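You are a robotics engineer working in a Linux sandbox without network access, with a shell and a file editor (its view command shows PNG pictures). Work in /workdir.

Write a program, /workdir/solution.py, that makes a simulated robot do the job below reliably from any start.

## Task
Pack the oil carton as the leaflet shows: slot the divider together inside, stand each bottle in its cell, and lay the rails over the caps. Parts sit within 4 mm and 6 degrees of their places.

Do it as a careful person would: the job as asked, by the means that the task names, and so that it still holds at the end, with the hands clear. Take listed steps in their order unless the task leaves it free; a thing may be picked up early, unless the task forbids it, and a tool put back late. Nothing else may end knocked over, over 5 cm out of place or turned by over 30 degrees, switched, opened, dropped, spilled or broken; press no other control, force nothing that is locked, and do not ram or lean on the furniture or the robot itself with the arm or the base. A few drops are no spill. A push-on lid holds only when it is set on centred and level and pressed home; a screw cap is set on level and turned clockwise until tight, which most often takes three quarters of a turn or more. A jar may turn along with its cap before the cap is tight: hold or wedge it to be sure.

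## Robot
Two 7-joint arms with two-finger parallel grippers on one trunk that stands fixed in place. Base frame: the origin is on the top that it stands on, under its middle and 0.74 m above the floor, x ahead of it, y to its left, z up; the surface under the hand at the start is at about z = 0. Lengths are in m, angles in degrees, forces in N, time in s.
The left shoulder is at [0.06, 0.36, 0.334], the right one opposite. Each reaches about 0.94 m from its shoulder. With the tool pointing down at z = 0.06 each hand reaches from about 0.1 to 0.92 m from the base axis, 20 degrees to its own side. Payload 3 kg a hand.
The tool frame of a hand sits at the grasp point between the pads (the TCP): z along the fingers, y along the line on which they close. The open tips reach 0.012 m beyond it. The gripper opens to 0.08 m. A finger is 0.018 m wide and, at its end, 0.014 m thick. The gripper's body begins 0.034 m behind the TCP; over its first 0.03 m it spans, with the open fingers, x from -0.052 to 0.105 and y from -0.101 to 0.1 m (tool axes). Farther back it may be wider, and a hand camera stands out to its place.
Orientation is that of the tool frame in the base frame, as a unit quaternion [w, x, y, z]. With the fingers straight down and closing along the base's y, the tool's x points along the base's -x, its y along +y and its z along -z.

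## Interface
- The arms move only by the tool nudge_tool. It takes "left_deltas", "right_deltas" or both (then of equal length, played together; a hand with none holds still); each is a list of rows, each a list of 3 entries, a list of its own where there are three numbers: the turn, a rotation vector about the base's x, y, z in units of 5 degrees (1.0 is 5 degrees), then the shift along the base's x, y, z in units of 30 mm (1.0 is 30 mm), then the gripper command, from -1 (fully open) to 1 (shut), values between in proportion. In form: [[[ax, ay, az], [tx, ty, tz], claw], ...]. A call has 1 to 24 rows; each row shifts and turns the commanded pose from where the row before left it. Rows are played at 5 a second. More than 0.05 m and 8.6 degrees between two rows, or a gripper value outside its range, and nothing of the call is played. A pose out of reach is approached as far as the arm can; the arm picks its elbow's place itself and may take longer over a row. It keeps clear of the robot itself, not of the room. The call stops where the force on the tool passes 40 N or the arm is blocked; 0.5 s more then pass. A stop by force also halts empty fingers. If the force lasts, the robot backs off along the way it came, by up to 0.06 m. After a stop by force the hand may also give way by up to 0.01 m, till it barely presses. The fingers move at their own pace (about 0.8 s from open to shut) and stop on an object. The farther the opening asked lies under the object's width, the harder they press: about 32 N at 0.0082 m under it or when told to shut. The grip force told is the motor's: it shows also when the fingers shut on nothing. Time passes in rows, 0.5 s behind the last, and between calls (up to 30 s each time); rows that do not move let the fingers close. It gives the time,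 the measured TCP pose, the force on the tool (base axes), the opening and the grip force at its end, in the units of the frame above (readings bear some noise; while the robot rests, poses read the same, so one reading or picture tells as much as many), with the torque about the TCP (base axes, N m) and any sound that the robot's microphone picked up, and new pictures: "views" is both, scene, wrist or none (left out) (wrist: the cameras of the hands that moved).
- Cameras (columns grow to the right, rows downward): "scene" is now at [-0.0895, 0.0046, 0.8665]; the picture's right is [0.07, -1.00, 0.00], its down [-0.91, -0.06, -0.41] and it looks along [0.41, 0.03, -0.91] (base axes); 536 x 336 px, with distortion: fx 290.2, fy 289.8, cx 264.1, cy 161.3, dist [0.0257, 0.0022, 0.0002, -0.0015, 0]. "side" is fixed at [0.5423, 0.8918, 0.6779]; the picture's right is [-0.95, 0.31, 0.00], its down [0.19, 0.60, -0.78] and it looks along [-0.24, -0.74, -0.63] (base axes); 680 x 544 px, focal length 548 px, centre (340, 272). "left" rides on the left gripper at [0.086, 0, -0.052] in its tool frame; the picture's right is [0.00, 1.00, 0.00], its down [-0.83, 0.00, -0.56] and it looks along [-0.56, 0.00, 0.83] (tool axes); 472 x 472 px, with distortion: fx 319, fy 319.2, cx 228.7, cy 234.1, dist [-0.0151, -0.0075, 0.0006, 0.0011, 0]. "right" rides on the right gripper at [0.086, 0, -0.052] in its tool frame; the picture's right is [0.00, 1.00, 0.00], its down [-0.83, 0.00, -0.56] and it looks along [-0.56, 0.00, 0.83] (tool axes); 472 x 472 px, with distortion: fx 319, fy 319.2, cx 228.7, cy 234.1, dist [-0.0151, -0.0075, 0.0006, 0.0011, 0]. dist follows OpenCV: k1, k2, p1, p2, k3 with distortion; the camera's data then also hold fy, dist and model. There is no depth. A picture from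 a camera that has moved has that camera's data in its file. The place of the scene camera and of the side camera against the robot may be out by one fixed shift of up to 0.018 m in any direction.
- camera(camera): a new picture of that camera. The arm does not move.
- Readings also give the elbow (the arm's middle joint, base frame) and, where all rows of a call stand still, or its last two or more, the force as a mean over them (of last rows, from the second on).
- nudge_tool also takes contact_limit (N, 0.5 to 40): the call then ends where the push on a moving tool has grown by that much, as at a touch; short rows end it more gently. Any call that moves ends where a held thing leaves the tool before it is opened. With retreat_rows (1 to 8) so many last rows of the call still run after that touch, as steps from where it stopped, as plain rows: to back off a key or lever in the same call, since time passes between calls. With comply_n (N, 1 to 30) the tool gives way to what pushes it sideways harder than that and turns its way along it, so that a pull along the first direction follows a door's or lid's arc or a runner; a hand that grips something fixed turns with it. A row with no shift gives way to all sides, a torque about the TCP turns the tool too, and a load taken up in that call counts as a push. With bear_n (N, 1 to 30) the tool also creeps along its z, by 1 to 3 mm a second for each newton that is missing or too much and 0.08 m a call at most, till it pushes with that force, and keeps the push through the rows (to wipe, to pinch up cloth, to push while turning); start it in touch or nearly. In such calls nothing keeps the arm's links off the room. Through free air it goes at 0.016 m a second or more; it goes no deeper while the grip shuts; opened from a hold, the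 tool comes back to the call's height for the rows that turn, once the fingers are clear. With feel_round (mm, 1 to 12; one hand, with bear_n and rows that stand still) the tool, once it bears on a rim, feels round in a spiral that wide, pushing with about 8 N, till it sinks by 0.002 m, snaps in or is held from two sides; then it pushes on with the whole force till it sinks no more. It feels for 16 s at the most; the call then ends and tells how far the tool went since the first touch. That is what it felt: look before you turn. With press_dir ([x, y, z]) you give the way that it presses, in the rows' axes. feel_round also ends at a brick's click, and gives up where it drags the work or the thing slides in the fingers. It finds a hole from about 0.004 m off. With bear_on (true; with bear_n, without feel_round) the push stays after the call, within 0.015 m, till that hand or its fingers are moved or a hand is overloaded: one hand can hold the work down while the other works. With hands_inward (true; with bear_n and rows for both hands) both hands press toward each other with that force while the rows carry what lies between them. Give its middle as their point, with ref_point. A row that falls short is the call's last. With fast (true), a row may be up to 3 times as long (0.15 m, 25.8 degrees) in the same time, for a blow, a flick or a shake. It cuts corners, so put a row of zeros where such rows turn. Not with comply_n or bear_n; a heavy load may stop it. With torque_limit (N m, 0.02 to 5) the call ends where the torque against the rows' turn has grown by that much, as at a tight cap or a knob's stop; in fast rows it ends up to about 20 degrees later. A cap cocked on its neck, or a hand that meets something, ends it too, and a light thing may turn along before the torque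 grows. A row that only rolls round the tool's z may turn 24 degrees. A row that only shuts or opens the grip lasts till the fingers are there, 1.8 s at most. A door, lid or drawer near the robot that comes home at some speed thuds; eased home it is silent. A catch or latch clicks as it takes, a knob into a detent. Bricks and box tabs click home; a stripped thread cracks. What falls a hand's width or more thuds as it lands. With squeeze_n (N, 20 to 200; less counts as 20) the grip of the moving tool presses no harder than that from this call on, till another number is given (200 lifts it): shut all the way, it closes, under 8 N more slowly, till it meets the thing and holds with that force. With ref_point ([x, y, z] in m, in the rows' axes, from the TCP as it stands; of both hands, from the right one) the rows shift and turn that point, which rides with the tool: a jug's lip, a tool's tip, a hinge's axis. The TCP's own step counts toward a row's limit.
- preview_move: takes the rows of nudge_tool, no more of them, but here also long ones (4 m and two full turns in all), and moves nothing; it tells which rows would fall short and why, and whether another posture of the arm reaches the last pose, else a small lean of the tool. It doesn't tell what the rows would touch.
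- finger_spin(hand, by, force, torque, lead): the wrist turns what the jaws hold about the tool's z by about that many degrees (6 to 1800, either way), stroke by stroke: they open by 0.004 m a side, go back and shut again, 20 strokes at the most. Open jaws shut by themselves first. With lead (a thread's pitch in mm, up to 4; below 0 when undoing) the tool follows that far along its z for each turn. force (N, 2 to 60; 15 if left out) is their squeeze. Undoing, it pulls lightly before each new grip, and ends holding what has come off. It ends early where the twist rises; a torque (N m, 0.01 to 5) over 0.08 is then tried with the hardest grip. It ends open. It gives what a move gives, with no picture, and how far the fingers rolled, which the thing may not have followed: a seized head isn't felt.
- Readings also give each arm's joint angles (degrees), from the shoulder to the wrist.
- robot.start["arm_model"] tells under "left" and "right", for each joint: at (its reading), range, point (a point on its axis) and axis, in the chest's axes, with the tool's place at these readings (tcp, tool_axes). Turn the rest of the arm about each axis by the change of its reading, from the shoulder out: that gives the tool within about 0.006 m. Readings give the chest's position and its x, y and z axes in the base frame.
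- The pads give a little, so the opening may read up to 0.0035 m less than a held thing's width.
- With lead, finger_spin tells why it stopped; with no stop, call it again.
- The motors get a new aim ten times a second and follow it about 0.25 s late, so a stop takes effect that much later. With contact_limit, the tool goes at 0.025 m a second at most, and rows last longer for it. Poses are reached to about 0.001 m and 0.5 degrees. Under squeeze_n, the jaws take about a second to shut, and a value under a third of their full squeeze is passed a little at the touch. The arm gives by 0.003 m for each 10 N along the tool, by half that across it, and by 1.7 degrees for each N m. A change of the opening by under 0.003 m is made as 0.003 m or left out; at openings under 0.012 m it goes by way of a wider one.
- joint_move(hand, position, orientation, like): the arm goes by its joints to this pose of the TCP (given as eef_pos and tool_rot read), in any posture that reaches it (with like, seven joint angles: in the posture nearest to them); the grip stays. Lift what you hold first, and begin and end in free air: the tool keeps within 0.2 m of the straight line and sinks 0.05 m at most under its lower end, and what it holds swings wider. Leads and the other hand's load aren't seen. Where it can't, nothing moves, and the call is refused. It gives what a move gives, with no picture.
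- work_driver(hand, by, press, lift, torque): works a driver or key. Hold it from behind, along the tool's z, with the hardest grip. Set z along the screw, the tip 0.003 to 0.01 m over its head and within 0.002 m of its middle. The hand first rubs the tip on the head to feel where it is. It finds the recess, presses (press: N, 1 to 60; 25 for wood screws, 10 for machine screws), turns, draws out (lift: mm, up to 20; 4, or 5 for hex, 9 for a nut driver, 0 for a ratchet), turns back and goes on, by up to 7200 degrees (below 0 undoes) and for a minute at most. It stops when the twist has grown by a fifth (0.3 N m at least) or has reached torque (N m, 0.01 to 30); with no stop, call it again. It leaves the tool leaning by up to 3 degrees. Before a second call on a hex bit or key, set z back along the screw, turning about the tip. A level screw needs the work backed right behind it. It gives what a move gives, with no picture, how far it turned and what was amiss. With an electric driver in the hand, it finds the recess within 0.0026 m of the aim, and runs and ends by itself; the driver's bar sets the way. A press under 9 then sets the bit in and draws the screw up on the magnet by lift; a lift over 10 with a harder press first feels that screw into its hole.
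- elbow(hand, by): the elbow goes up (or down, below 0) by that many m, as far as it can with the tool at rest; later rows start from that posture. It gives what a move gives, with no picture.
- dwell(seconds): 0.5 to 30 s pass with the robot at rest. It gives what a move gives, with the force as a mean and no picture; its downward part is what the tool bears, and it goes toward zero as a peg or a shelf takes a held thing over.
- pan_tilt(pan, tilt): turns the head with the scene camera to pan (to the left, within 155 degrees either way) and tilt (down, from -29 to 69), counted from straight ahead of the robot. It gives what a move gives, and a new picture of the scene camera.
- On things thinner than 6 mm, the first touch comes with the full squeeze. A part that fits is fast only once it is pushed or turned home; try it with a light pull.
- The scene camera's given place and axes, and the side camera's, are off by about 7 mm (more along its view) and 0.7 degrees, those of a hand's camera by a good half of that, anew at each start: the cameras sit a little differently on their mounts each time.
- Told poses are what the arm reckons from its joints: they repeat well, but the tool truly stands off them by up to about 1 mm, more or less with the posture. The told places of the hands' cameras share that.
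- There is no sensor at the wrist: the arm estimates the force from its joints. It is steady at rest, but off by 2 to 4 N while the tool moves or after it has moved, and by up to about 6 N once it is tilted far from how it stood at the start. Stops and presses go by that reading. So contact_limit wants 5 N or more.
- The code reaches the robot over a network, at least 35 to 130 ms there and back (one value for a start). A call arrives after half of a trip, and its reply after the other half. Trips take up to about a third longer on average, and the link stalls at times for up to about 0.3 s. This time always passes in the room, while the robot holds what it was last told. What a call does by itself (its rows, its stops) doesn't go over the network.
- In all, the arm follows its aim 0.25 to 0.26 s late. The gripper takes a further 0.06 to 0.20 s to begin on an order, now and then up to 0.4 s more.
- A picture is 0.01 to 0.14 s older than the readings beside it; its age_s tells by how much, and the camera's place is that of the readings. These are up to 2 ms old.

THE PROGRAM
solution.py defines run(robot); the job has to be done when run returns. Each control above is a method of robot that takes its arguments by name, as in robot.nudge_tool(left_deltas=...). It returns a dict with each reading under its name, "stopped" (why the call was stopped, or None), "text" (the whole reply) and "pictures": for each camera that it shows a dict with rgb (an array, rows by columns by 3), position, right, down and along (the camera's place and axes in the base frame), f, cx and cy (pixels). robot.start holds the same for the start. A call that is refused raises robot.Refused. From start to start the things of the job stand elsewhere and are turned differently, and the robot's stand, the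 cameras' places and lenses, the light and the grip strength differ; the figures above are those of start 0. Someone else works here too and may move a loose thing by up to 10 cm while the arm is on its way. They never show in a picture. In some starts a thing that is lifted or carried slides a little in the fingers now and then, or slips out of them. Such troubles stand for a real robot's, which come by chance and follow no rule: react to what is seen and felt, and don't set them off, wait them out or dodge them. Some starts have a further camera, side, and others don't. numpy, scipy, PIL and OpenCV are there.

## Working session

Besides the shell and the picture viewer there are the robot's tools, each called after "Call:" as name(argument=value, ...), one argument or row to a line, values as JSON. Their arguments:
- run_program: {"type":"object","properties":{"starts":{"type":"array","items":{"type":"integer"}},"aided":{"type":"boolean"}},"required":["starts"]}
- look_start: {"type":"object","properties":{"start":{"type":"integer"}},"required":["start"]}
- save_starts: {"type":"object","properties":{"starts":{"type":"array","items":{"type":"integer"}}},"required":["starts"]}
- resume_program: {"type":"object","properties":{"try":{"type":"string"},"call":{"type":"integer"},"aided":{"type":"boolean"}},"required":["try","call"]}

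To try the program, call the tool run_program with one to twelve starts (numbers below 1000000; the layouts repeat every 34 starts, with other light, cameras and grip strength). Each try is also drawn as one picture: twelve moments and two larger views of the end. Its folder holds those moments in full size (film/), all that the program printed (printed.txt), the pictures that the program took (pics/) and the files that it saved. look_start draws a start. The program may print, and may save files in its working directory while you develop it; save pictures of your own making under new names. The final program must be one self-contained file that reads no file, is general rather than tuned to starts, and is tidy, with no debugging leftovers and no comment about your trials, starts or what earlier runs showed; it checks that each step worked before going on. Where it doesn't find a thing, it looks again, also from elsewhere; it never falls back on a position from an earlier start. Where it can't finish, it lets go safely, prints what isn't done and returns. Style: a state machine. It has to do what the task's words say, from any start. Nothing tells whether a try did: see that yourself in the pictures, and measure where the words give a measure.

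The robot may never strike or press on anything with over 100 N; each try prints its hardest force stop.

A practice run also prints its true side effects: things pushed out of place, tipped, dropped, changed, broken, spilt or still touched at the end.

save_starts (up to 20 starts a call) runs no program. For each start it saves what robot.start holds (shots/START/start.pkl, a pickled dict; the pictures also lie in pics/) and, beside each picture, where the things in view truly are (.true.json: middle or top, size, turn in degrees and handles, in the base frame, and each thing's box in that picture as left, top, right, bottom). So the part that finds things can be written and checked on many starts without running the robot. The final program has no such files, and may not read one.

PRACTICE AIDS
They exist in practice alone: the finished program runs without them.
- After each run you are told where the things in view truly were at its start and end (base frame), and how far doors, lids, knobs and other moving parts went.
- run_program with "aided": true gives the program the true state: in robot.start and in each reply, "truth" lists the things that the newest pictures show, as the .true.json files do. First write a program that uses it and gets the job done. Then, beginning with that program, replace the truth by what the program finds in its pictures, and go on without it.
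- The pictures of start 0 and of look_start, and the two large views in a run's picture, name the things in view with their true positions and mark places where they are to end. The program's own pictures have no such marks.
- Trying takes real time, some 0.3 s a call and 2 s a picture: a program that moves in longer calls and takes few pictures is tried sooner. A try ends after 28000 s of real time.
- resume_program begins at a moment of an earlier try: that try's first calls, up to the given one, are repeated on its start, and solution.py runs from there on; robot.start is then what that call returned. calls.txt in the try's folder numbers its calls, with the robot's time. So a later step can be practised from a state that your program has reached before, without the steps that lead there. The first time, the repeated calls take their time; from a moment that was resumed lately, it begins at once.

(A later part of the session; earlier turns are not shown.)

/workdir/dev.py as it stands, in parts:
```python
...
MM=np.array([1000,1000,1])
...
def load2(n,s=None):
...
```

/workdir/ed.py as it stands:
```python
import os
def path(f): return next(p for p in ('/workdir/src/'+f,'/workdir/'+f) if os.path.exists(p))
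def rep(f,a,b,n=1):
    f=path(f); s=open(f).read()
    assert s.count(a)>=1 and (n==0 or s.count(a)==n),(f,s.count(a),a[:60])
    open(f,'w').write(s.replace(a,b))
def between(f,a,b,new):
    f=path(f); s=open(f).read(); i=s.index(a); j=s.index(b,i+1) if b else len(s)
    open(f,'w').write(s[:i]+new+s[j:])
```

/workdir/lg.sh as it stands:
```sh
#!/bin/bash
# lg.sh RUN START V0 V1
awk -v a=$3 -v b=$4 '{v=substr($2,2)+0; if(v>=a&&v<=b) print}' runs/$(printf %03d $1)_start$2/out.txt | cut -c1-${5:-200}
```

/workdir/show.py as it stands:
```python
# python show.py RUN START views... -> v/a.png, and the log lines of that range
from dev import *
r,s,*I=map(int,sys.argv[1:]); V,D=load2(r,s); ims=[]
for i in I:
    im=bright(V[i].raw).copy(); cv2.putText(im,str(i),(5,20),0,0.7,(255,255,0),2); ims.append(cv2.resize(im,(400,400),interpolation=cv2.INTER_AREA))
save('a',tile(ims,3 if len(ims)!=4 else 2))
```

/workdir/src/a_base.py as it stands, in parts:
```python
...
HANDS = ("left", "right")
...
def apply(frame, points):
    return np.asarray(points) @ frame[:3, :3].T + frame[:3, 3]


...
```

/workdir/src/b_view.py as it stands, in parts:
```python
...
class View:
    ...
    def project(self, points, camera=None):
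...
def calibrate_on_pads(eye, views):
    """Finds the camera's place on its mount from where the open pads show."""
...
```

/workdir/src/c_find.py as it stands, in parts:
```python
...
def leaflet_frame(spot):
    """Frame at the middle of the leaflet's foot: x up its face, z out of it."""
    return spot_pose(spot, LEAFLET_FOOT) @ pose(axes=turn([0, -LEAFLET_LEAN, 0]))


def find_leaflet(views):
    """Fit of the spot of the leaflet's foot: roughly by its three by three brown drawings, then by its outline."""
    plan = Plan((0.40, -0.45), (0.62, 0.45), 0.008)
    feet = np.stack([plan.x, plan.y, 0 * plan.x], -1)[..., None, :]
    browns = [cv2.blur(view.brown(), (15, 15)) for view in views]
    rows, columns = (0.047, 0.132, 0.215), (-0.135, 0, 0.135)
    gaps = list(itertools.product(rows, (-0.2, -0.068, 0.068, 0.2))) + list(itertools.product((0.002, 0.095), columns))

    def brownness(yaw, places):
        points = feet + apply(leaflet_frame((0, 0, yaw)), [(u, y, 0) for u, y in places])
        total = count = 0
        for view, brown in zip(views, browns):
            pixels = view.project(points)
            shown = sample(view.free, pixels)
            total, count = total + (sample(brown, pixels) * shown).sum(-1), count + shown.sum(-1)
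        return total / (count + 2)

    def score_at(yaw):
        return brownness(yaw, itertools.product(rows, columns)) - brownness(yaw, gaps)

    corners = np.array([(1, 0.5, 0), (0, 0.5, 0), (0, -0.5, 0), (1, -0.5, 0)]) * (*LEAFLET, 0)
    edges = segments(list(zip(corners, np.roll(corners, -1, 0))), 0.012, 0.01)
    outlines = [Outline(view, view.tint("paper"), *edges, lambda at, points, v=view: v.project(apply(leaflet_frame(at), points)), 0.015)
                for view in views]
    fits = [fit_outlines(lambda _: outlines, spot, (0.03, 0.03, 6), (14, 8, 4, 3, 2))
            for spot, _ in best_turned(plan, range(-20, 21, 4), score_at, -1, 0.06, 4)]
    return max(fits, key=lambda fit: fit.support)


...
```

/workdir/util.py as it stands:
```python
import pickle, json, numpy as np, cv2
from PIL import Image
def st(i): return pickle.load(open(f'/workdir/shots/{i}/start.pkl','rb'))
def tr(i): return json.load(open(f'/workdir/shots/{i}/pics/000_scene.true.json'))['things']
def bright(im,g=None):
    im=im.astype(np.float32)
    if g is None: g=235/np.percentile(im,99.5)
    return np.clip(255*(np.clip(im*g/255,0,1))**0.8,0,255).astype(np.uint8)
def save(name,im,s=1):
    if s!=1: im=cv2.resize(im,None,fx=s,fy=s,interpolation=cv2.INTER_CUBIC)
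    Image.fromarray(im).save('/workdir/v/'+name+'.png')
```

View /workdir/v/a.png

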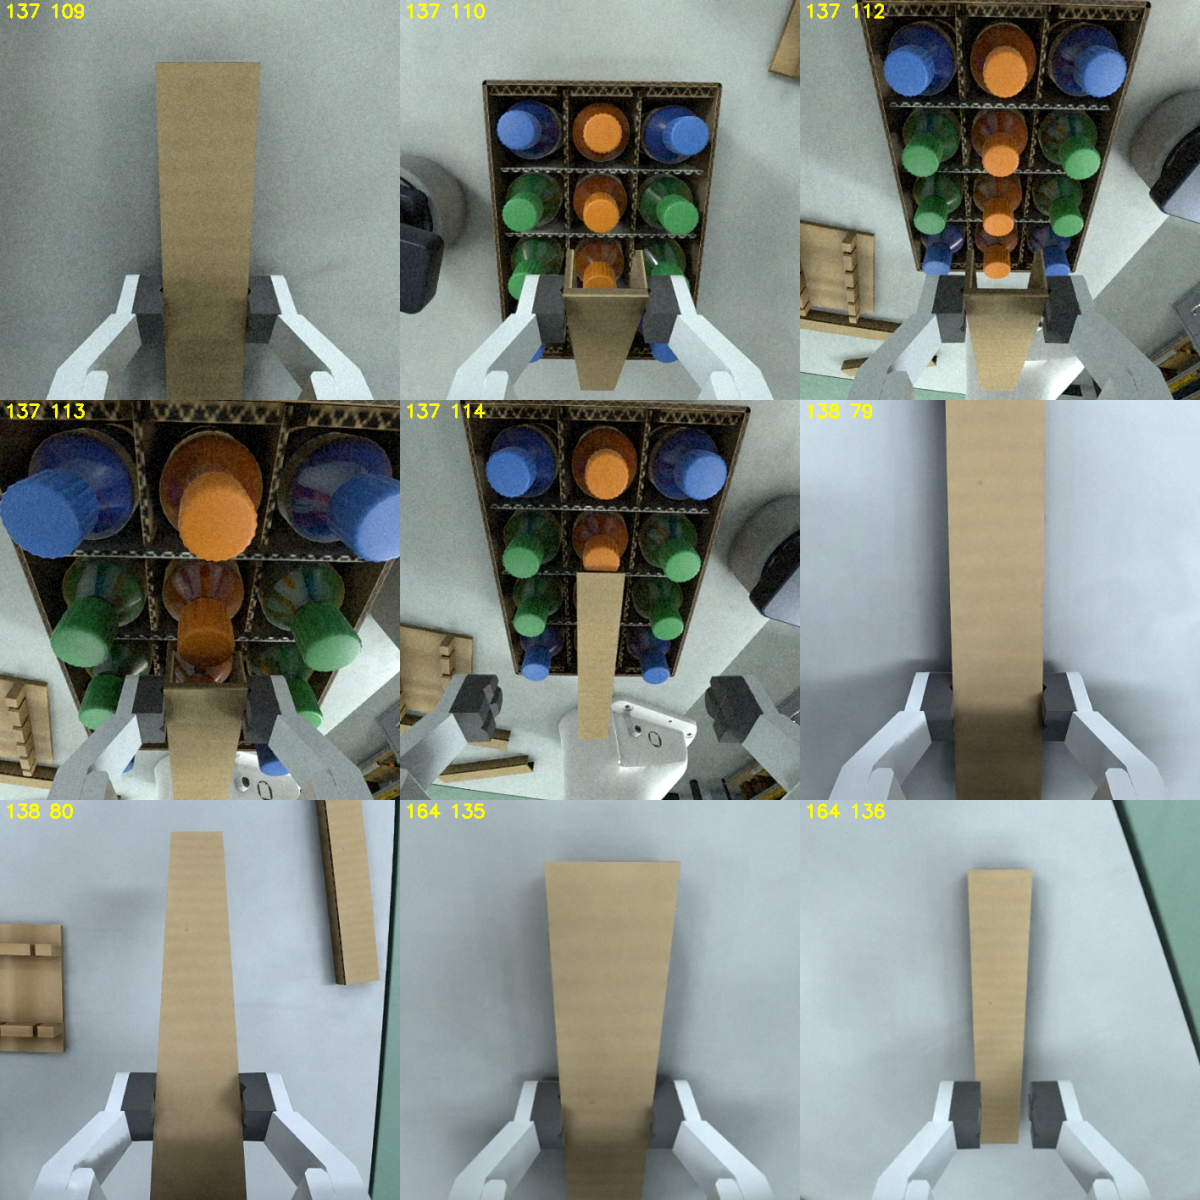

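```bash
cd /workdir && ./lg.sh 14 166 116 150 190 | grep -v -e '-- ' -e find_carton -e 'sight [bgo]' | head -48; python show.py 14 166 119 120 134 136 143 144
```

```text
#425 v116 shifts [2.84 0.04 3.91] 0.85
#425 v116 held 0.85 [0. 0. 0.] [0. 0. 0.] 21.3
#425 v116 carton True [ 0.18  0.24 -0.05] 0.99 [ 0.18  0.27 -0.05] 0.99 [0.1  0.21 0.1 ]
#427 v116 NOTE nudge_tool {'stopped': "stopped in row 10 (right hand): the force on the tool changed by as much as was asked; the commanded pose now lies on the row's line, as far along as t
#428 v116 at seat [ 0.79 -0.13  4.15] [-0.07  0.16 -0.18]
#432 v117 carton True [-0.09  0.19  0.08] 1.0 [-0.1   0.19  0.08] 1.0 [0.1  0.1  0.07]
#434 v118 overlook [ 0.12 -0.38 -0.  ] 0.91 [0.1  0.13 0.08]
#434 v118 plan rail left 4.3 hold 0 [380.1  263.93] [ 13. -19.   4. 163.   4.  46.   5.] slot
#438 v119 sight rail 1.0 [0.34 0.6  0.  ] [0.   0.   0.09]
#440 v120 sight rail -2.97 [ 0.35 -4.12  0.  ] [0.   0.   4.95]
#455 v126 survey [ 313.17 -178.39   90.28] [381.48  46.42   0.7 ] [ 0.5  -0.2  -7.06] 0.754 rrr
#455 v126 plan rail left 5.4 hold 16 [329.2  239.74] [ 18. -20.   5. 163.   9.  56.  12.] slot
#458 v127 sight rail 1.0 [0.09 0.25 0.  ] [0.   0.   0.03]
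#460 v128 sight rail 1.0 [0.11 0.24 0.  ] [ 0.    0.   -0.04]
#463 v128 grip [-0.47  0.6   0.25] 0.0289
#468 v130 shifts [0.22 0.02 1.45] 1.0
#468 v130 held 1.0 [0. 0. 0.] [0. 0. 0.] 28.5
#468 v130 carton True [-0.03 -1.    0.07] 1.0 [-0.02 -1.04  0.08] 1.0 [0.11 0.14 0.09]
#472 v131 shifts [0.24 0.01 1.55] 1.0
#472 v131 held 1.0 [-0.03  0.    0.67] [ 0.    0.24 -0.01] 28.5
#472 v131 at seat [0.01 0.03 1.15] [-0.05  0.27  0.05]
#476 v132 carton True [-0.04  0.11  0.05] 1.0 [-0.04  0.11  0.05] 1.0 [0.1  0.1  0.08]
#476 v132 sight rail 1.0 [ 0.31 -0.1   0.  ] [0.   0.   0.08]
#476 v132 plan rail right 6.3 hold 0 [304.35 178.54] [ 51.  21.  15. 115.   4.  50.  55.] slot
#476 v132 route left 2 [ 55.4  27.2  12.6 102.7 -13.9  70.2 -15.1] [-39.56 -38.99 -10.68 141.16  -6.85  77.43 -26.39]
#478 v132 route right 2 [-38.2 -39.2 -11.7 141.2  -7.6  77.4 -25.9] [ 51.07  20.58  14.54 115.09   4.44  50.32  55.14]
#482 v133 sight rail 1.0 [-0.61  0.04  0.  ] [ 0.    0.   -0.15]
#484 v134 sight rail 1.0 [-0.2   0.28  0.  ] [ 0.    0.   -0.04]
#487 v134 NOTE nudge_tool {'heard': 'crack'}
#487 v134 grip [ 0.57 -0.18 -0.2 ] 0.027
#490 v135 NOTE joint_move {'stopped': 'stopped (right hand): the held thing left the tool; the commanded pose is now the measured one', 'stopped (right hand)': 'the held thing left the tool;
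#490 v135 LOST rail [369.5 -71.3 187.5] 0.0
#507 v143 survey [ 313.19 -178.9    90.28] [381.48  46.42   0.7 ] [ 0.5  -0.2  -7.06] 0.754 r
#510 v144 overlook [-0.25  0.38  0.02] 0.94 [0.1  0.15 0.09]
#510 v144 sight rail -1.84 [53.32 -3.08  0.  ] [0.   0.   0.96]
#510 v144 plan rail right 15.9 hold 0 [ 150.33 -636.25] [-19. -57. -67. 171. -73.  62. -84.] slot
#511 v144 REFUSED joint_move it found no way there; nothing moved
#511 v144 plan rail right 20.8 hold 2 [ 150.33 -636.25] [  44.   87.  -98.  168.   83.   79. -185.] [ 0.4 -0.6]
#511 v144 route right None [ 19.3  -8.8   5.7 140.3  14.4  80.4  17.9] [  44.47   87.02  -97.84  167.79   82.6    78.78 -185.15]
#511 v144 plan rail right 22.8 hold 2 [ 150.33 -636.25] [  44.   87.  -98.  168.   83.   79. -185.] [ 0.4 -0.6]
#511 v144 route right None [ 19.3  -8.8   5.7 140.3  14.4  80.4  17.9] [  44.47   87.02  -97.84  167.79   82.6    78.78 -185.15]
#511 v144 plan rail right 24.8 hold 2 [ 150.33 -636.25] [  44.   87.  -98.  168.   83.   79. -185.] [ 0.4 -0.6]
#511 v144 route right None [ 19.3  -8.8   5.7 140.3  14.4  80.4  17.9] [  44.47   87.02  -97.84  167.79   82.6    78.78 -185.15]
#511 v144 plan rail right 26.8 hold 2 [ 150.33 -636.25] [  44.   87.  -98.  168.   83.   79. -185.] [ 0.4 -0.6]
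#511 v144 route right None [ 19.3  -8.8   5.7 140.3  14.4  80.4  17.9] [  44.47   87.02  -97.84  167.79   82.6    78.78 -185.15]
#511 v144 plan rail right 28.8 hold 2 [ 150.33 -636.25] [  44.   87.  -98.  168.   83.   79. -185.] [ 0.4 -0.6]
#511 v144 route right None [ 19.3  -8.8   5.7 140.3  14.4  80.4  17.9] [  44.47   87.02  -97.84  167.79   82.6    78.78 -185.15]
#511 v144 plan rail right 30.8 hold 2 [ 150.33 -636.25] [  44.   87.  -98.  168.   83.   79. -185.] [ 0.4 -0.6]
```

View /workdir/v/a.png

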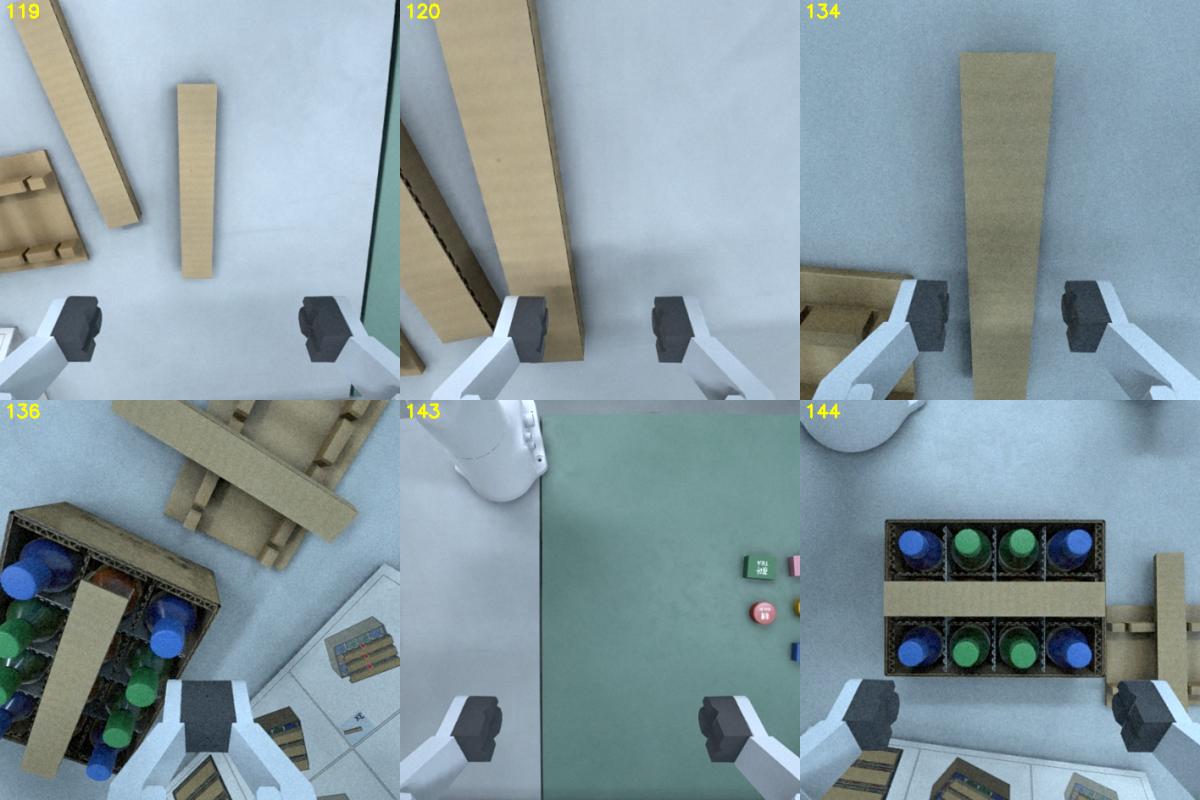

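```bash
cd /workdir && cat > p.py <<'EOF'
from ed import *
rep('c_find.py','''lambda at, points, v=view: v.project(apply(leaflet_frame(at), points)), 0.015)
                for view in views]''','''lambda at, points, v=view: v.project(apply(leaflet_frame(at), points)),
                        0.015, tolerance=2.5) for view in views]''')
EOF
python p.py; cat > t15.py <<'EOF'
from dev import *
for f in sorted(glob.glob('runs/01[34]*/dev.pkl'))[int(sys.argv[1])::2]:
    run,s=map(int,f.split('/')[-2].split('_start')[:2])
    V,D=load2(run,s); vs=[V[i] for i in range(6)]; good=find_leaflet(vs)
    for h in HANDS:
        w=[v for v in vs if v.m['hand']==h]; calibrate_on_pads(w[0].eye,w)
    a=find_leaflet(vs); print(s,good.x*MM,'%.2f %.2f'%(good.support,good.seen),(a.x-good.x)*MM,'%.2f'%a.support,flush=True)
EOF
export OMP_NUM_THREADS=1; python t15.py 0 > /tmp/a.txt 2>&1 & python t15.py 1 > /tmp/b.txt 2>&1; wait; cat /tmp/a.txt /tmp/b.txt
```

```text
123 [533.63   4.98  -1.08] 0.97 0.29 [-0.73  0.13 -0.14] 0.97
125 [496.25  12.36   1.2 ] 0.99 0.30 [ 0.91 -1.43 -0.25] 1.00
127 [525.94  69.7   -0.  ] 1.00 0.26 [-2.21  2.27 -0.08] 0.95
129 [458.65 119.98   0.89] 1.00 0.30 [ 0.39 -1.8  -0.12] 0.98
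131 [479.63 173.73   1.97] 0.99 0.29 [-1.58 -0.98  0.17] 0.99
133 [533.17  22.25  -1.94] 1.00 0.28 [0.88 0.05 0.66] 1.00
136 [525.37  86.36  -3.14] 1.00 0.25 [ 1.59 -1.57  0.55] 0.98
138 [526.13  20.16   0.02] 1.00 0.30 [ 1.06 -0.76 -0.69] 0.95
147 [485.92 155.27  -0.43] 1.00 0.26 [ 1.47 -1.7   0.11] 0.90
160 [528.67  45.87  -1.52] 0.99 0.26 [-0.27 -0.14 -0.6 ] 1.00
162 [536.37  56.39  -0.35] 1.00 0.26 [ 0.25 -1.3   0.08] 1.00
166 [ 500.54 -199.41   -7.13] 1.00 0.25 [-1.12  0.72  0.09] 0.99
124 [513.21 131.01   0.31] 1.00 0.23 [-0.92 -1.47  0.68] 1.00
126 [527.66  46.71  -1.64] 1.00 0.27 [-1.9   0.58  0.13] 0.87
128 [535.45  56.07  -0.13] 0.99 0.25 [-1.88 -2.68  0.49] 0.95
130 [ 509.98 -155.51   -1.65] 0.99 0.24 [ 0.51 -1.68  0.02] 0.92
132 [ 500.36 -199.36   -7.08] 1.00 0.25 [ 1.38 -0.8  -0.02] 1.00
134 [530.44  47.53   2.34] 1.00 0.26 [ 2.   -0.29  0.  ] 1.00
137 [525.39  69.6   -0.01] 0.99 0.27 [-1.79 -1.81 -0.15] 0.99
142 [533.91  22.72  -0.28] 0.98 0.28 [-1.24 -0.74  0.89] 0.94
159 [498.23  11.48   1.34] 1.00 0.29 [-1.37 -1.88  0.96] 0.89
161 [526.45  69.67   0.14] 0.99 0.25 [ 0.07 -1.47  1.17] 0.91
164 [ 509.61 -155.33   -1.57] 1.00 0.25 [-2.26  1.13  0.05] 1.00
169 [524.83  52.7   -0.97] 1.00 0.27 [ 0.48 -3.03 -0.  ] 1.00
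```

```bash
cd /workdir && wc -l src/*.py && cat src/a_base.py && cat src/b_view.py
```

```text
   128 src/a_base.py
   304 src/b_view.py
   390 src/c_find.py
   176 src/d_arm.py
   170 src/e_plan.py
   353 src/f_scene.py
   176 src/g_crew.py
   425 src/h_job.py
  2122 total
"""Packs the oil carton: two long strips, three short strips, twelve bottles, three rails.

Everything is found and measured with the two wrist cameras. Lengths are in metres and
angles in degrees. A "spot" is (x, y, yaw) on the table; a "pose" is a 4 x 4 matrix.
"""
import copy
import itertools
from dataclasses import dataclass, field, replace
from enum import Enum, auto
from functools import cached_property

import cv2
import numpy as np
from scipy.ndimage import gaussian_filter1d
from scipy.sparse.csgraph import dijkstra
from scipy.spatial.transform import Rotation

# ---------------------------------------------------------------- the parts

CARTON = np.array([0.2126, 0.1516, 0.076])
CARTON_WALL = 0.003
CARTON_FLOOR = 0.006
CELL_PITCH = 0.049
STRIP_LENGTH = {"long": 0.205, "short": 0.144}
STRIP_HEIGHT = 0.062
STRIP_THICKNESS = 0.003
FLUTE_PITCH = {"long": 0.00777, "short": 0.007655}
FLUTE_CREST = np.array([0.0, -0.00075])
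FLUTE_STEP = 0.0005
TOP_SLOTS = {"long": (-CELL_PITCH, 0.0, CELL_PITCH), "short": ()}
RACK_ORDER = ("short", "short", "short", "long", "long")
RACK = np.array([0.128, 0.19, 0.02])
RACK_PITCH = 0.035
RACK_TOP = 0.070
RAIL = np.array([0.190, 0.031, 0.0173])
RAIL_WALL = 0.003
BOTTLE_HEIGHT, BOTTLE_RADIUS, BOTTLE_SHOULDER = 0.095, 0.020, 0.059
CAP_HEIGHT, CAP_RADIUS = 0.020, 0.011
LABEL = (0.0185, 0.0427)
COLOURS = ("blue", "green", "orange")
LEAFLET = np.array([0.302, 0.42])
LEAFLET_LEAN, LEAFLET_FOOT = 60.0, 0.0047
NEAREST_WALL, NARROWEST_TABLE = 0.69, 0.44
TABLE = ((-0.12, -0.86), (0.74, 0.80))

# Weights on white-balanced RGB that make the named surface stand out from the table.
TINTS = {
    "blue": (-1.2, 0.0, 1.2),
    "green": (-1.1, 2.2, -1.1),
    "orange": (0.87, 0.0, -0.87),
    "card": (2.2, 0.0, -2.2),
    "paper": (2.5, 0.0, -2.0),
}

# ---------------------------------------------------------------- the robot

HANDS = ("left", "right")
FULL_OPENING = 0.08
PAD_GIVE = 0.0006
CAMERA_PLACE = np.array([0.0864, 0.0, -0.052])
CAMERA_PITCH = 34.25
MOUNT_SPREAD = (0.004, 0.004, 0.004, 0.3, 0.3, 0.3)
UP = np.array([0.0, 0.0, 1.0])


# ---------------------------------------------------------------- geometry

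def turn(vector):
    """Rotation matrix of a rotation vector in degrees."""
    return Rotation.from_rotvec(vector, degrees=True).as_matrix()


def turn_vector(matrix):
    return Rotation.from_matrix(matrix).as_rotvec(degrees=True)


def pose(place=(0, 0, 0), axes=None):
    result = np.eye(4)
    result[:3, 3] = place
    if axes is not None:
        result[:3, :3] = axes
    return result


def spot_pose(spot, z=0.0):
    c, s = np.cos(np.radians(spot[2])), np.sin(np.radians(spot[2]))
    return np.array([[c, -s, 0, spot[0]], [s, c, 0, spot[1]], [0, 0, 1, z], [0, 0, 0, 1.0]])


def pose_spot(frame):
    return np.array([frame[0, 3], frame[1, 3], np.degrees(np.arctan2(frame[1, 0], frame[0, 0]))])


def tool_pose(place, yaw=0.0, tilt=0.0):
    """Fingers down, camera towards the robot; tilt swings the camera's view towards the vertical."""
    return pose(place, turn([0, 0, yaw]) @ turn([0, tilt, 0]) @ np.diag([-1.0, 1.0, -1.0]))


def shifted(frame, by):
    return pose(frame[:3, 3] + by, frame[:3, :3])


def inverse(frame):
    return pose(-frame[:3, :3].T @ frame[:3, 3], frame[:3, :3].T)


def apply(frame, points):
    return np.asarray(points) @ frame[:3, :3].T + frame[:3, 3]


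def wrap(angle, period=360.0):
    return (angle + period / 2) % period - period / 2


def unit(vectors):
    return vectors / np.maximum(np.linalg.norm(vectors, axis=-1, keepdims=True), 1e-12)


def lattice(*values):
    return np.array(list(itertools.product(*values)), float)


def camera_mount(error):
    """Pose of a wrist camera in its tool frame, given its shift and turn from the drawing."""
    c, s = np.cos(np.radians(CAMERA_PITCH)), np.sin(np.radians(CAMERA_PITCH))
    drawn = np.array([[0, 1, 0], [-c, 0, -s], [-s, 0, c]]).T
    return pose(CAMERA_PLACE + error[:3], turn(error[3:]) @ drawn)


# ---------------------------------------------------------------- pictures

@dataclass
class Eye:
    """What has been learnt about one wrist camera."""
    error: np.ndarray = field(default_factory=lambda: np.zeros(6))
    white: np.ndarray = field(default_factory=lambda: np.full(3, 64.0))


class View:
    """A wrist camera's picture together with the pose of the tool that carried it."""

    def __init__(self, picture, eye, tool, opening):
        self.raw = picture["rgb"]
        self.focal = np.array([picture["f"], picture.get("fy", picture["f"])])
        self.centre = np.array([picture["cx"], picture["cy"]])
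        self.distortion = picture.get("dist", (0, 0, 0, 0, 0))
        self.eye, self.tool, self.opening = eye, tool, opening

    @cached_property
    def free(self):
        """1 at the pixels that neither the fingers nor the picture's border take up."""
        mask = np.zeros(self.raw.shape[:2], np.float32)
        mask[2:-2, 2:-2] = 1
        for side in (-1, 1):
            for part in finger_hulls(self.opening, side):
                self.hide(apply(self.tool, part), mask)
        return mask

    @property
    def camera(self):
        return self.tool @ camera_mount(self.eye.error)

    def project(self, points, camera=None):
        local = apply(inverse(self.camera if camera is None else camera), points)
        depth = np.maximum(local[..., 2], 1e-3)
        x, y = np.clip(local[..., 0] / depth, -1.6, 1.6), np.clip(local[..., 1] / depth, -1.6, 1.6)
        k1, k2, p1, p2 = self.distortion[:4]
        r = x * x + y * y
        scale = 1 + r * (k1 + r * k2)
        bent = np.stack([x * scale + 2 * p1 * x * y + p2 * (r + 2 * x * x),
                         y * scale + 2 * p2 * x * y + p1 * (r + 2 * y * y)], -1)
        return bent * self.focal + self.centre

    def hide(self, points, mask=None):
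        """Marks the pixels behind a convex body as not to be used."""
        mask = self.free if mask is None else mask
        hull = cv2.convexHull(np.round(self.project(points)).astype(np.int32))
        cv2.fillConvexPoly(mask, hull, 0)
        cv2.polylines(mask, [hull], True, 0, 7)

    def without(self, hulls):
        """The same view with the convex bodies hidden."""
        view = copy.copy(self)
        view.free = self.free.copy()
        for hull in hulls:
            view.hide(hull)
        return view

    def colours(self, blur=0.0):
        rgb = (self.raw / self.eye.white).astype(np.float32)
        return cv2.GaussianBlur(rgb, (0, 0), blur) if blur else rgb

    @cached_property
    def log_light(self):
        return np.log(self.colours(0.7).mean(-1) + 0.1)

    @cached_property
    def not_blue(self):
        """Falls from card to the table, and is flat within the card and on brighter things."""
        return -np.clip(self.colours()[..., 2], 0.35, 0.85)

    @cached_property
    def not_table(self):
        return self.tint("card") + np.minimum(self.not_blue, -0.45)

    @cached_property
    def whiteness(self):
        return self.colours().min(-1)

    def tint(self, name):
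        return self.colours() @ np.float32(TINTS[name])

    def brown(self):
        """1 where the picture has the hue of brown card, however dark."""
        r, _, b = np.moveaxis(self.colours(1.0), -1, 0)
        return np.clip(((r - b) / (r + b + 0.05) - 0.08) / 0.12, 0, 1)

    def solid(self):
        """1 where the picture shows brown card or something much darker than the table."""
        return np.maximum(self.brown(), np.clip((0.75 - self.colours(1.0).mean(-1)) / 0.25, 0, 1))

    def sees(self, points):
        return sample(self.free, self.project(points)) > 0.99


def sample(image, pixels):
    """Bilinear values of an image at pixel positions of any shape; 0 outside."""
    flat = np.float32(pixels).reshape(-1, 2)
    padded = np.zeros((len(flat) // 1024 + 1, 1024, 2), np.float32)
    padded.reshape(-1, 2)[:len(flat)] = flat
    values = cv2.remap(image, padded, None, cv2.INTER_LINEAR)
    return values.reshape((-1,) + image.shape[2:])[:len(flat)].reshape(pixels.shape[:-1] + image.shape[2:])


def finger_hulls(opening, side):
    """Corners, in the tool frame, of the pad and the shank of one finger."""
    def slices(rows):
        return np.array([(x, side * (opening / 2 + y), z)
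                         for z, inner, outer, half in rows for y in (inner, outer) for x in (-half, half)])
    return (slices([(0.0105, -0.001, 0.010, 0.0095), (-0.007, -0.001, 0.010, 0.0095)]),
            slices([(-0.005, 0.004, 0.011, 0.0095), (-0.022, 0.011, 0.024, 0.012), (-0.034, 0.011, 0.025, 0.013)]))


class Plan:
    """A level grid on which pictures are laid out as seen from straight above."""

    def __init__(self, low, high, step):
        self.low, self.step = np.array(low[:2], float), step
        self.x, self.y = np.meshgrid(np.arange(low[0], high[0], step), np.arange(low[1], high[1], step))

    @classmethod
    def around(cls, centre, reach, step):
        return cls(np.array(centre[:2]) - reach, np.array(centre[:2]) + reach, step)

    def lay(self, view, image, z):
        """The image's values where the grid, at height z, shows in the view; and where it does show."""
        pixels = view.project(np.stack([self.x, self.y, np.full_like(self.x, z)], -1))
        return sample(image, pixels), sample(view.free, pixels) > 0.99

    def kernel(self, reach, yaw=0.0):
        """Lengthwise and crosswise coordinates of a filter kernel turned by yaw."""
        n = int(reach / self.step) + 1
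        x, y = np.meshgrid(np.arange(-n, n + 1) * self.step, np.arange(-n, n + 1) * self.step)
        c, s = np.cos(np.radians(yaw)), np.sin(np.radians(yaw))
        return c * x + s * y, c * y - s * x

    @staticmethod
    def mean(values, where):
        return cv2.filter2D(np.float32(values), -1, np.float32(where / where.sum()), borderType=cv2.BORDER_CONSTANT)

    def peaks(self, score, floor, apart, most):
        """Grid indices of the highest scores over floor that lie well apart."""
        score, found = score.copy(), []
        while len(found) < most:
            at = np.unravel_index(score.argmax(), score.shape)
            if score[at] < floor:
                break
            found.append(at)
            score[np.hypot(self.x - self.x[at], self.y - self.y[at]) < apart] = -np.inf
        return found


# ---------------------------------------------------------------- fitting outlines to edges

@dataclass
class Outline:
    """Points on a model's edges, running anticlockwise as the camera sees them.

    pixels(x, points) projects them for the parameters x. The image is higher inside than outside.
    """
    view: View
    image: np.ndarray
    points: np.ndarray
    tangents: np.ndarray
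    pixels: callable
    least_step: float = 0.04
    masked: bool = True
    noise: float = 1.0
    tolerance: float = 1.0


@dataclass
class Fit:
    """support is the share of the seen points that lie on an edge, seen the share of all points that show."""
    x: np.ndarray
    sigma: np.ndarray
    support: float
    seen: float


def segments(corners, spacing, trim=0.0):
    """Points and tangents along the lines from corners[i][0] to corners[i][1]."""
    points, tangents = [], []
    for a, b in np.asarray(corners, float):
        length = np.linalg.norm(b - a)
        along = np.linspace(trim, length - trim, max(3, round(length / spacing)))[:, None]
        points.append(a + along * (b - a) / length)
        tangents.append(np.tile((b - a) / length, (len(along), 1)))
    return np.vstack(points), np.vstack(tangents)


def find_edges(outline, x, radius):
    """For each outline point, the steepest fall of the image within radius pixels along its normal."""
    pixels = outline.pixels(x, outline.points)
    along = unit(outline.pixels(x, outline.points + 1e-4 * outline.tangents) - pixels)
    normals = np.stack([-along[:, 1], along[:, 0]], -1)
    offsets = np.arange(-radius - 2.5, radius + 2.6, 0.5)
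    line = pixels[:, None] + offsets[:, None] * normals[:, None]
    profile = np.mean([sample(outline.image, line + k * along[:, None]) for k in (-2, -1, 0, 1, 2)], axis=0)
    slope = -2 * gaussian_filter1d(profile, 1.4, axis=1, order=1)[:, 4:-4]
    offsets = offsets[4:-4]
    best = (slope * (1 - 0.4 * (offsets / (radius + 0.5)) ** 2))[:, 1:-1].argmax(1) + 1
    before, peak, after = (slope[np.arange(len(best)), best + k] for k in (-1, 0, 1))
    bend = np.minimum(before - 2 * peak + after, -1e-9)
    edges = pixels + (offsets[best] + 0.5 * np.clip(0.5 * (before - after) / bend, -1, 1))[:, None] * normals
    shown = outline.view.free if outline.masked else np.ones_like(outline.image)
    ends = [edges + 2 * normals, edges - 2 * normals, pixels + 4 * normals, pixels - 4 * normals]
    seen = (sample(shown, np.array(ends)) > 0.99).all(0)
    return edges, normals, seen, seen & (peak > outline.least_step)


def fit_outlines(outlines_at, start, spread, radii):
    """Robust fit of the parameters, which are expected within about spread of start."""
    start, spread = np.array(start, float), np.array(spread, float)
    x = start.copy()
    for radius in radii:
        outlines = list(outlines_at(x))
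        edges, normals, seen, found = map(np.concatenate, zip(*(find_edges(o, x, radius) for o in outlines)))
        noise = np.concatenate([np.full(len(o.points), o.noise) for o in outlines])

        def misses(at):
            return ((np.vstack([o.pixels(at, o.points) for o in outlines]) - edges) * normals).sum(1)

        miss = misses(x)
        slopes = np.stack([misses(x + 1e-3 * step) - miss for step in np.diag(spread)], 1) / 1e-3
        move = np.zeros(len(x))
        for scale in np.geomspace(radius, max(0.4, radius / 5), 6):
            weights = found / (1 + ((miss + slopes @ move) / scale) ** 2) ** 2 / (noise * max(1, scale)) ** 2
            normal = slopes.T @ (weights[:, None] * slopes) + np.eye(len(x))
            move = -np.linalg.solve(normal, slopes.T @ (weights * miss) + (x - start) / spread)
        x = x + move * spread
    close = found & (np.abs(misses(x)) < np.concatenate([np.full(len(o.points), o.tolerance) for o in outlines]))
    return Fit(x, np.sqrt(np.diag(np.linalg.inv(normal))) * spread, close.sum() / max(seen.sum(), 1), seen.mean())


def carton_outline(view, spot, pixels):
    """The carton's silhouette: its rim, or its foot where a wall shows from outside. Edge-on walls are left out."""
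    eye = apply(inverse(spot_pose(spot)), view.camera[:3, 3])
    corners = np.array([(1, 1, 0), (-1, 1, 0), (-1, -1, 0), (1, -1, 0)]) * CARTON / 2
    for ends in np.stack([corners, np.roll(corners, -1, 0)], 1):
        middle = ends.mean(0)
        outside = (eye - middle) @ unit(middle)
        if outside < 0.001:
            yield Outline(view, view.not_blue, *segments([ends + CARTON[2] * UP], 0.005, 0.004), pixels)
        elif outside > 0.012:
            yield Outline(view, view.not_table, *segments([ends], 0.005, 0.004), pixels, noise=2.5)


def fit_carton(views, spot, radii=(8, 4, 2, 2), spread=(0.02, 0.02, 8)):
    """Fits the carton's spot, allowing for a small error in the cameras' height."""
    def outlines(x):
        return [o for view in views for o in carton_outline(
            view, x[:3], lambda at, points, v=view: v.project(apply(spot_pose(at[:3], at[3]), points)))]
    fit = fit_outlines(outlines, (*spot, 0), (*spread, 0.0004), radii)
    return replace(fit, x=fit.x[:3], sigma=fit.sigma[:3])


def pad_outline(opening):
    """Visible edges of the two dark finger pads, in the tool frame."""
    y = opening / 2
    path = [(0.00888, y + 0.001, 0.0096), (0.00888, y + 0.00934, 0.0096), (0.00888, y + 0.00936, -0.00593),
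            (0.00888, y + 0.00792, -0.00593), (-0.00768, y + 0.00792, -0.00593), (-0.00768, y, -0.00593)]
    lines = np.array([(path[i + 1], path[i]) for i in (0, 1, 3, 4)])
    return segments(np.vstack([lines, lines[:, ::-1] * (1, -1, 1)]), 0.001, trim=0.0018)


def pad_sighting(view):
    return Outline(view, -view.colours()[..., 1], *pad_outline(view.opening), masked=False, noise=2.0,
                   pixels=lambda at, points: view.project(points, camera_mount(at[:6])))


def calibrate_on_pads(eye, views):
    """Finds the camera's place on its mount from where the open pads show."""
    shifts = np.array(list(itertools.product(np.arange(-0.016, 0.017, 0.001), repeat=3)))
    score = np.zeros(len(shifts))
    drawn = camera_mount(np.zeros(6))
    for view in views:
        points, tangents = (part[::3] for part in pad_outline(view.opening))
        along = unit(view.project(points + 1e-4 * tangents, drawn) - view.project(points, drawn))
        outward = 3.5 * np.stack([-along[:, 1], along[:, 0]], -1)
        pixels = view.project(points - shifts[:, None], drawn)
        light = np.log(view.colours(1.5)[..., 1] + 0.1)
        score += np.clip(sample(light, pixels + outward) - sample(light, pixels - outward), -0.3, 0.5).mean(1)
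    start = np.r_[shifts[score.argmax()], 0, 0, 0]
    eye.error = fit_outlines(lambda x: [pad_sighting(v) for v in views], start, MOUNT_SPREAD, (6, 3, 2)).x


def calibrate_on_carton(eye, views, spot):
    """Fits the camera's mount to its pads and to the carton as seen from several poses."""
    def carton(x, i):
        def pixels(at, points):
            camera = shifted(views[i].tool @ camera_mount(at[:6]), at[9 + 3 * i:12 + 3 * i])
            return views[i].project(apply(spot_pose(at[6:9]), points), camera)
        return carton_outline(views[i], x[6:9], pixels)

    start = np.r_[eye.error, fit_carton(views, spot, (12, 8, 5)).x, np.zeros(3 * len(views))]
    spread = MOUNT_SPREAD + (0.02, 0.02, 5) + (0.0003,) * 3 * len(views)
    fit = fit_outlines(lambda x: [o for i, v in enumerate(views) for o in [pad_sighting(v), *carton(x, i)]],
                       start, spread, (8, 5, 3, 2, 2))
    eye.error = fit.x[:6]
    return fit
```

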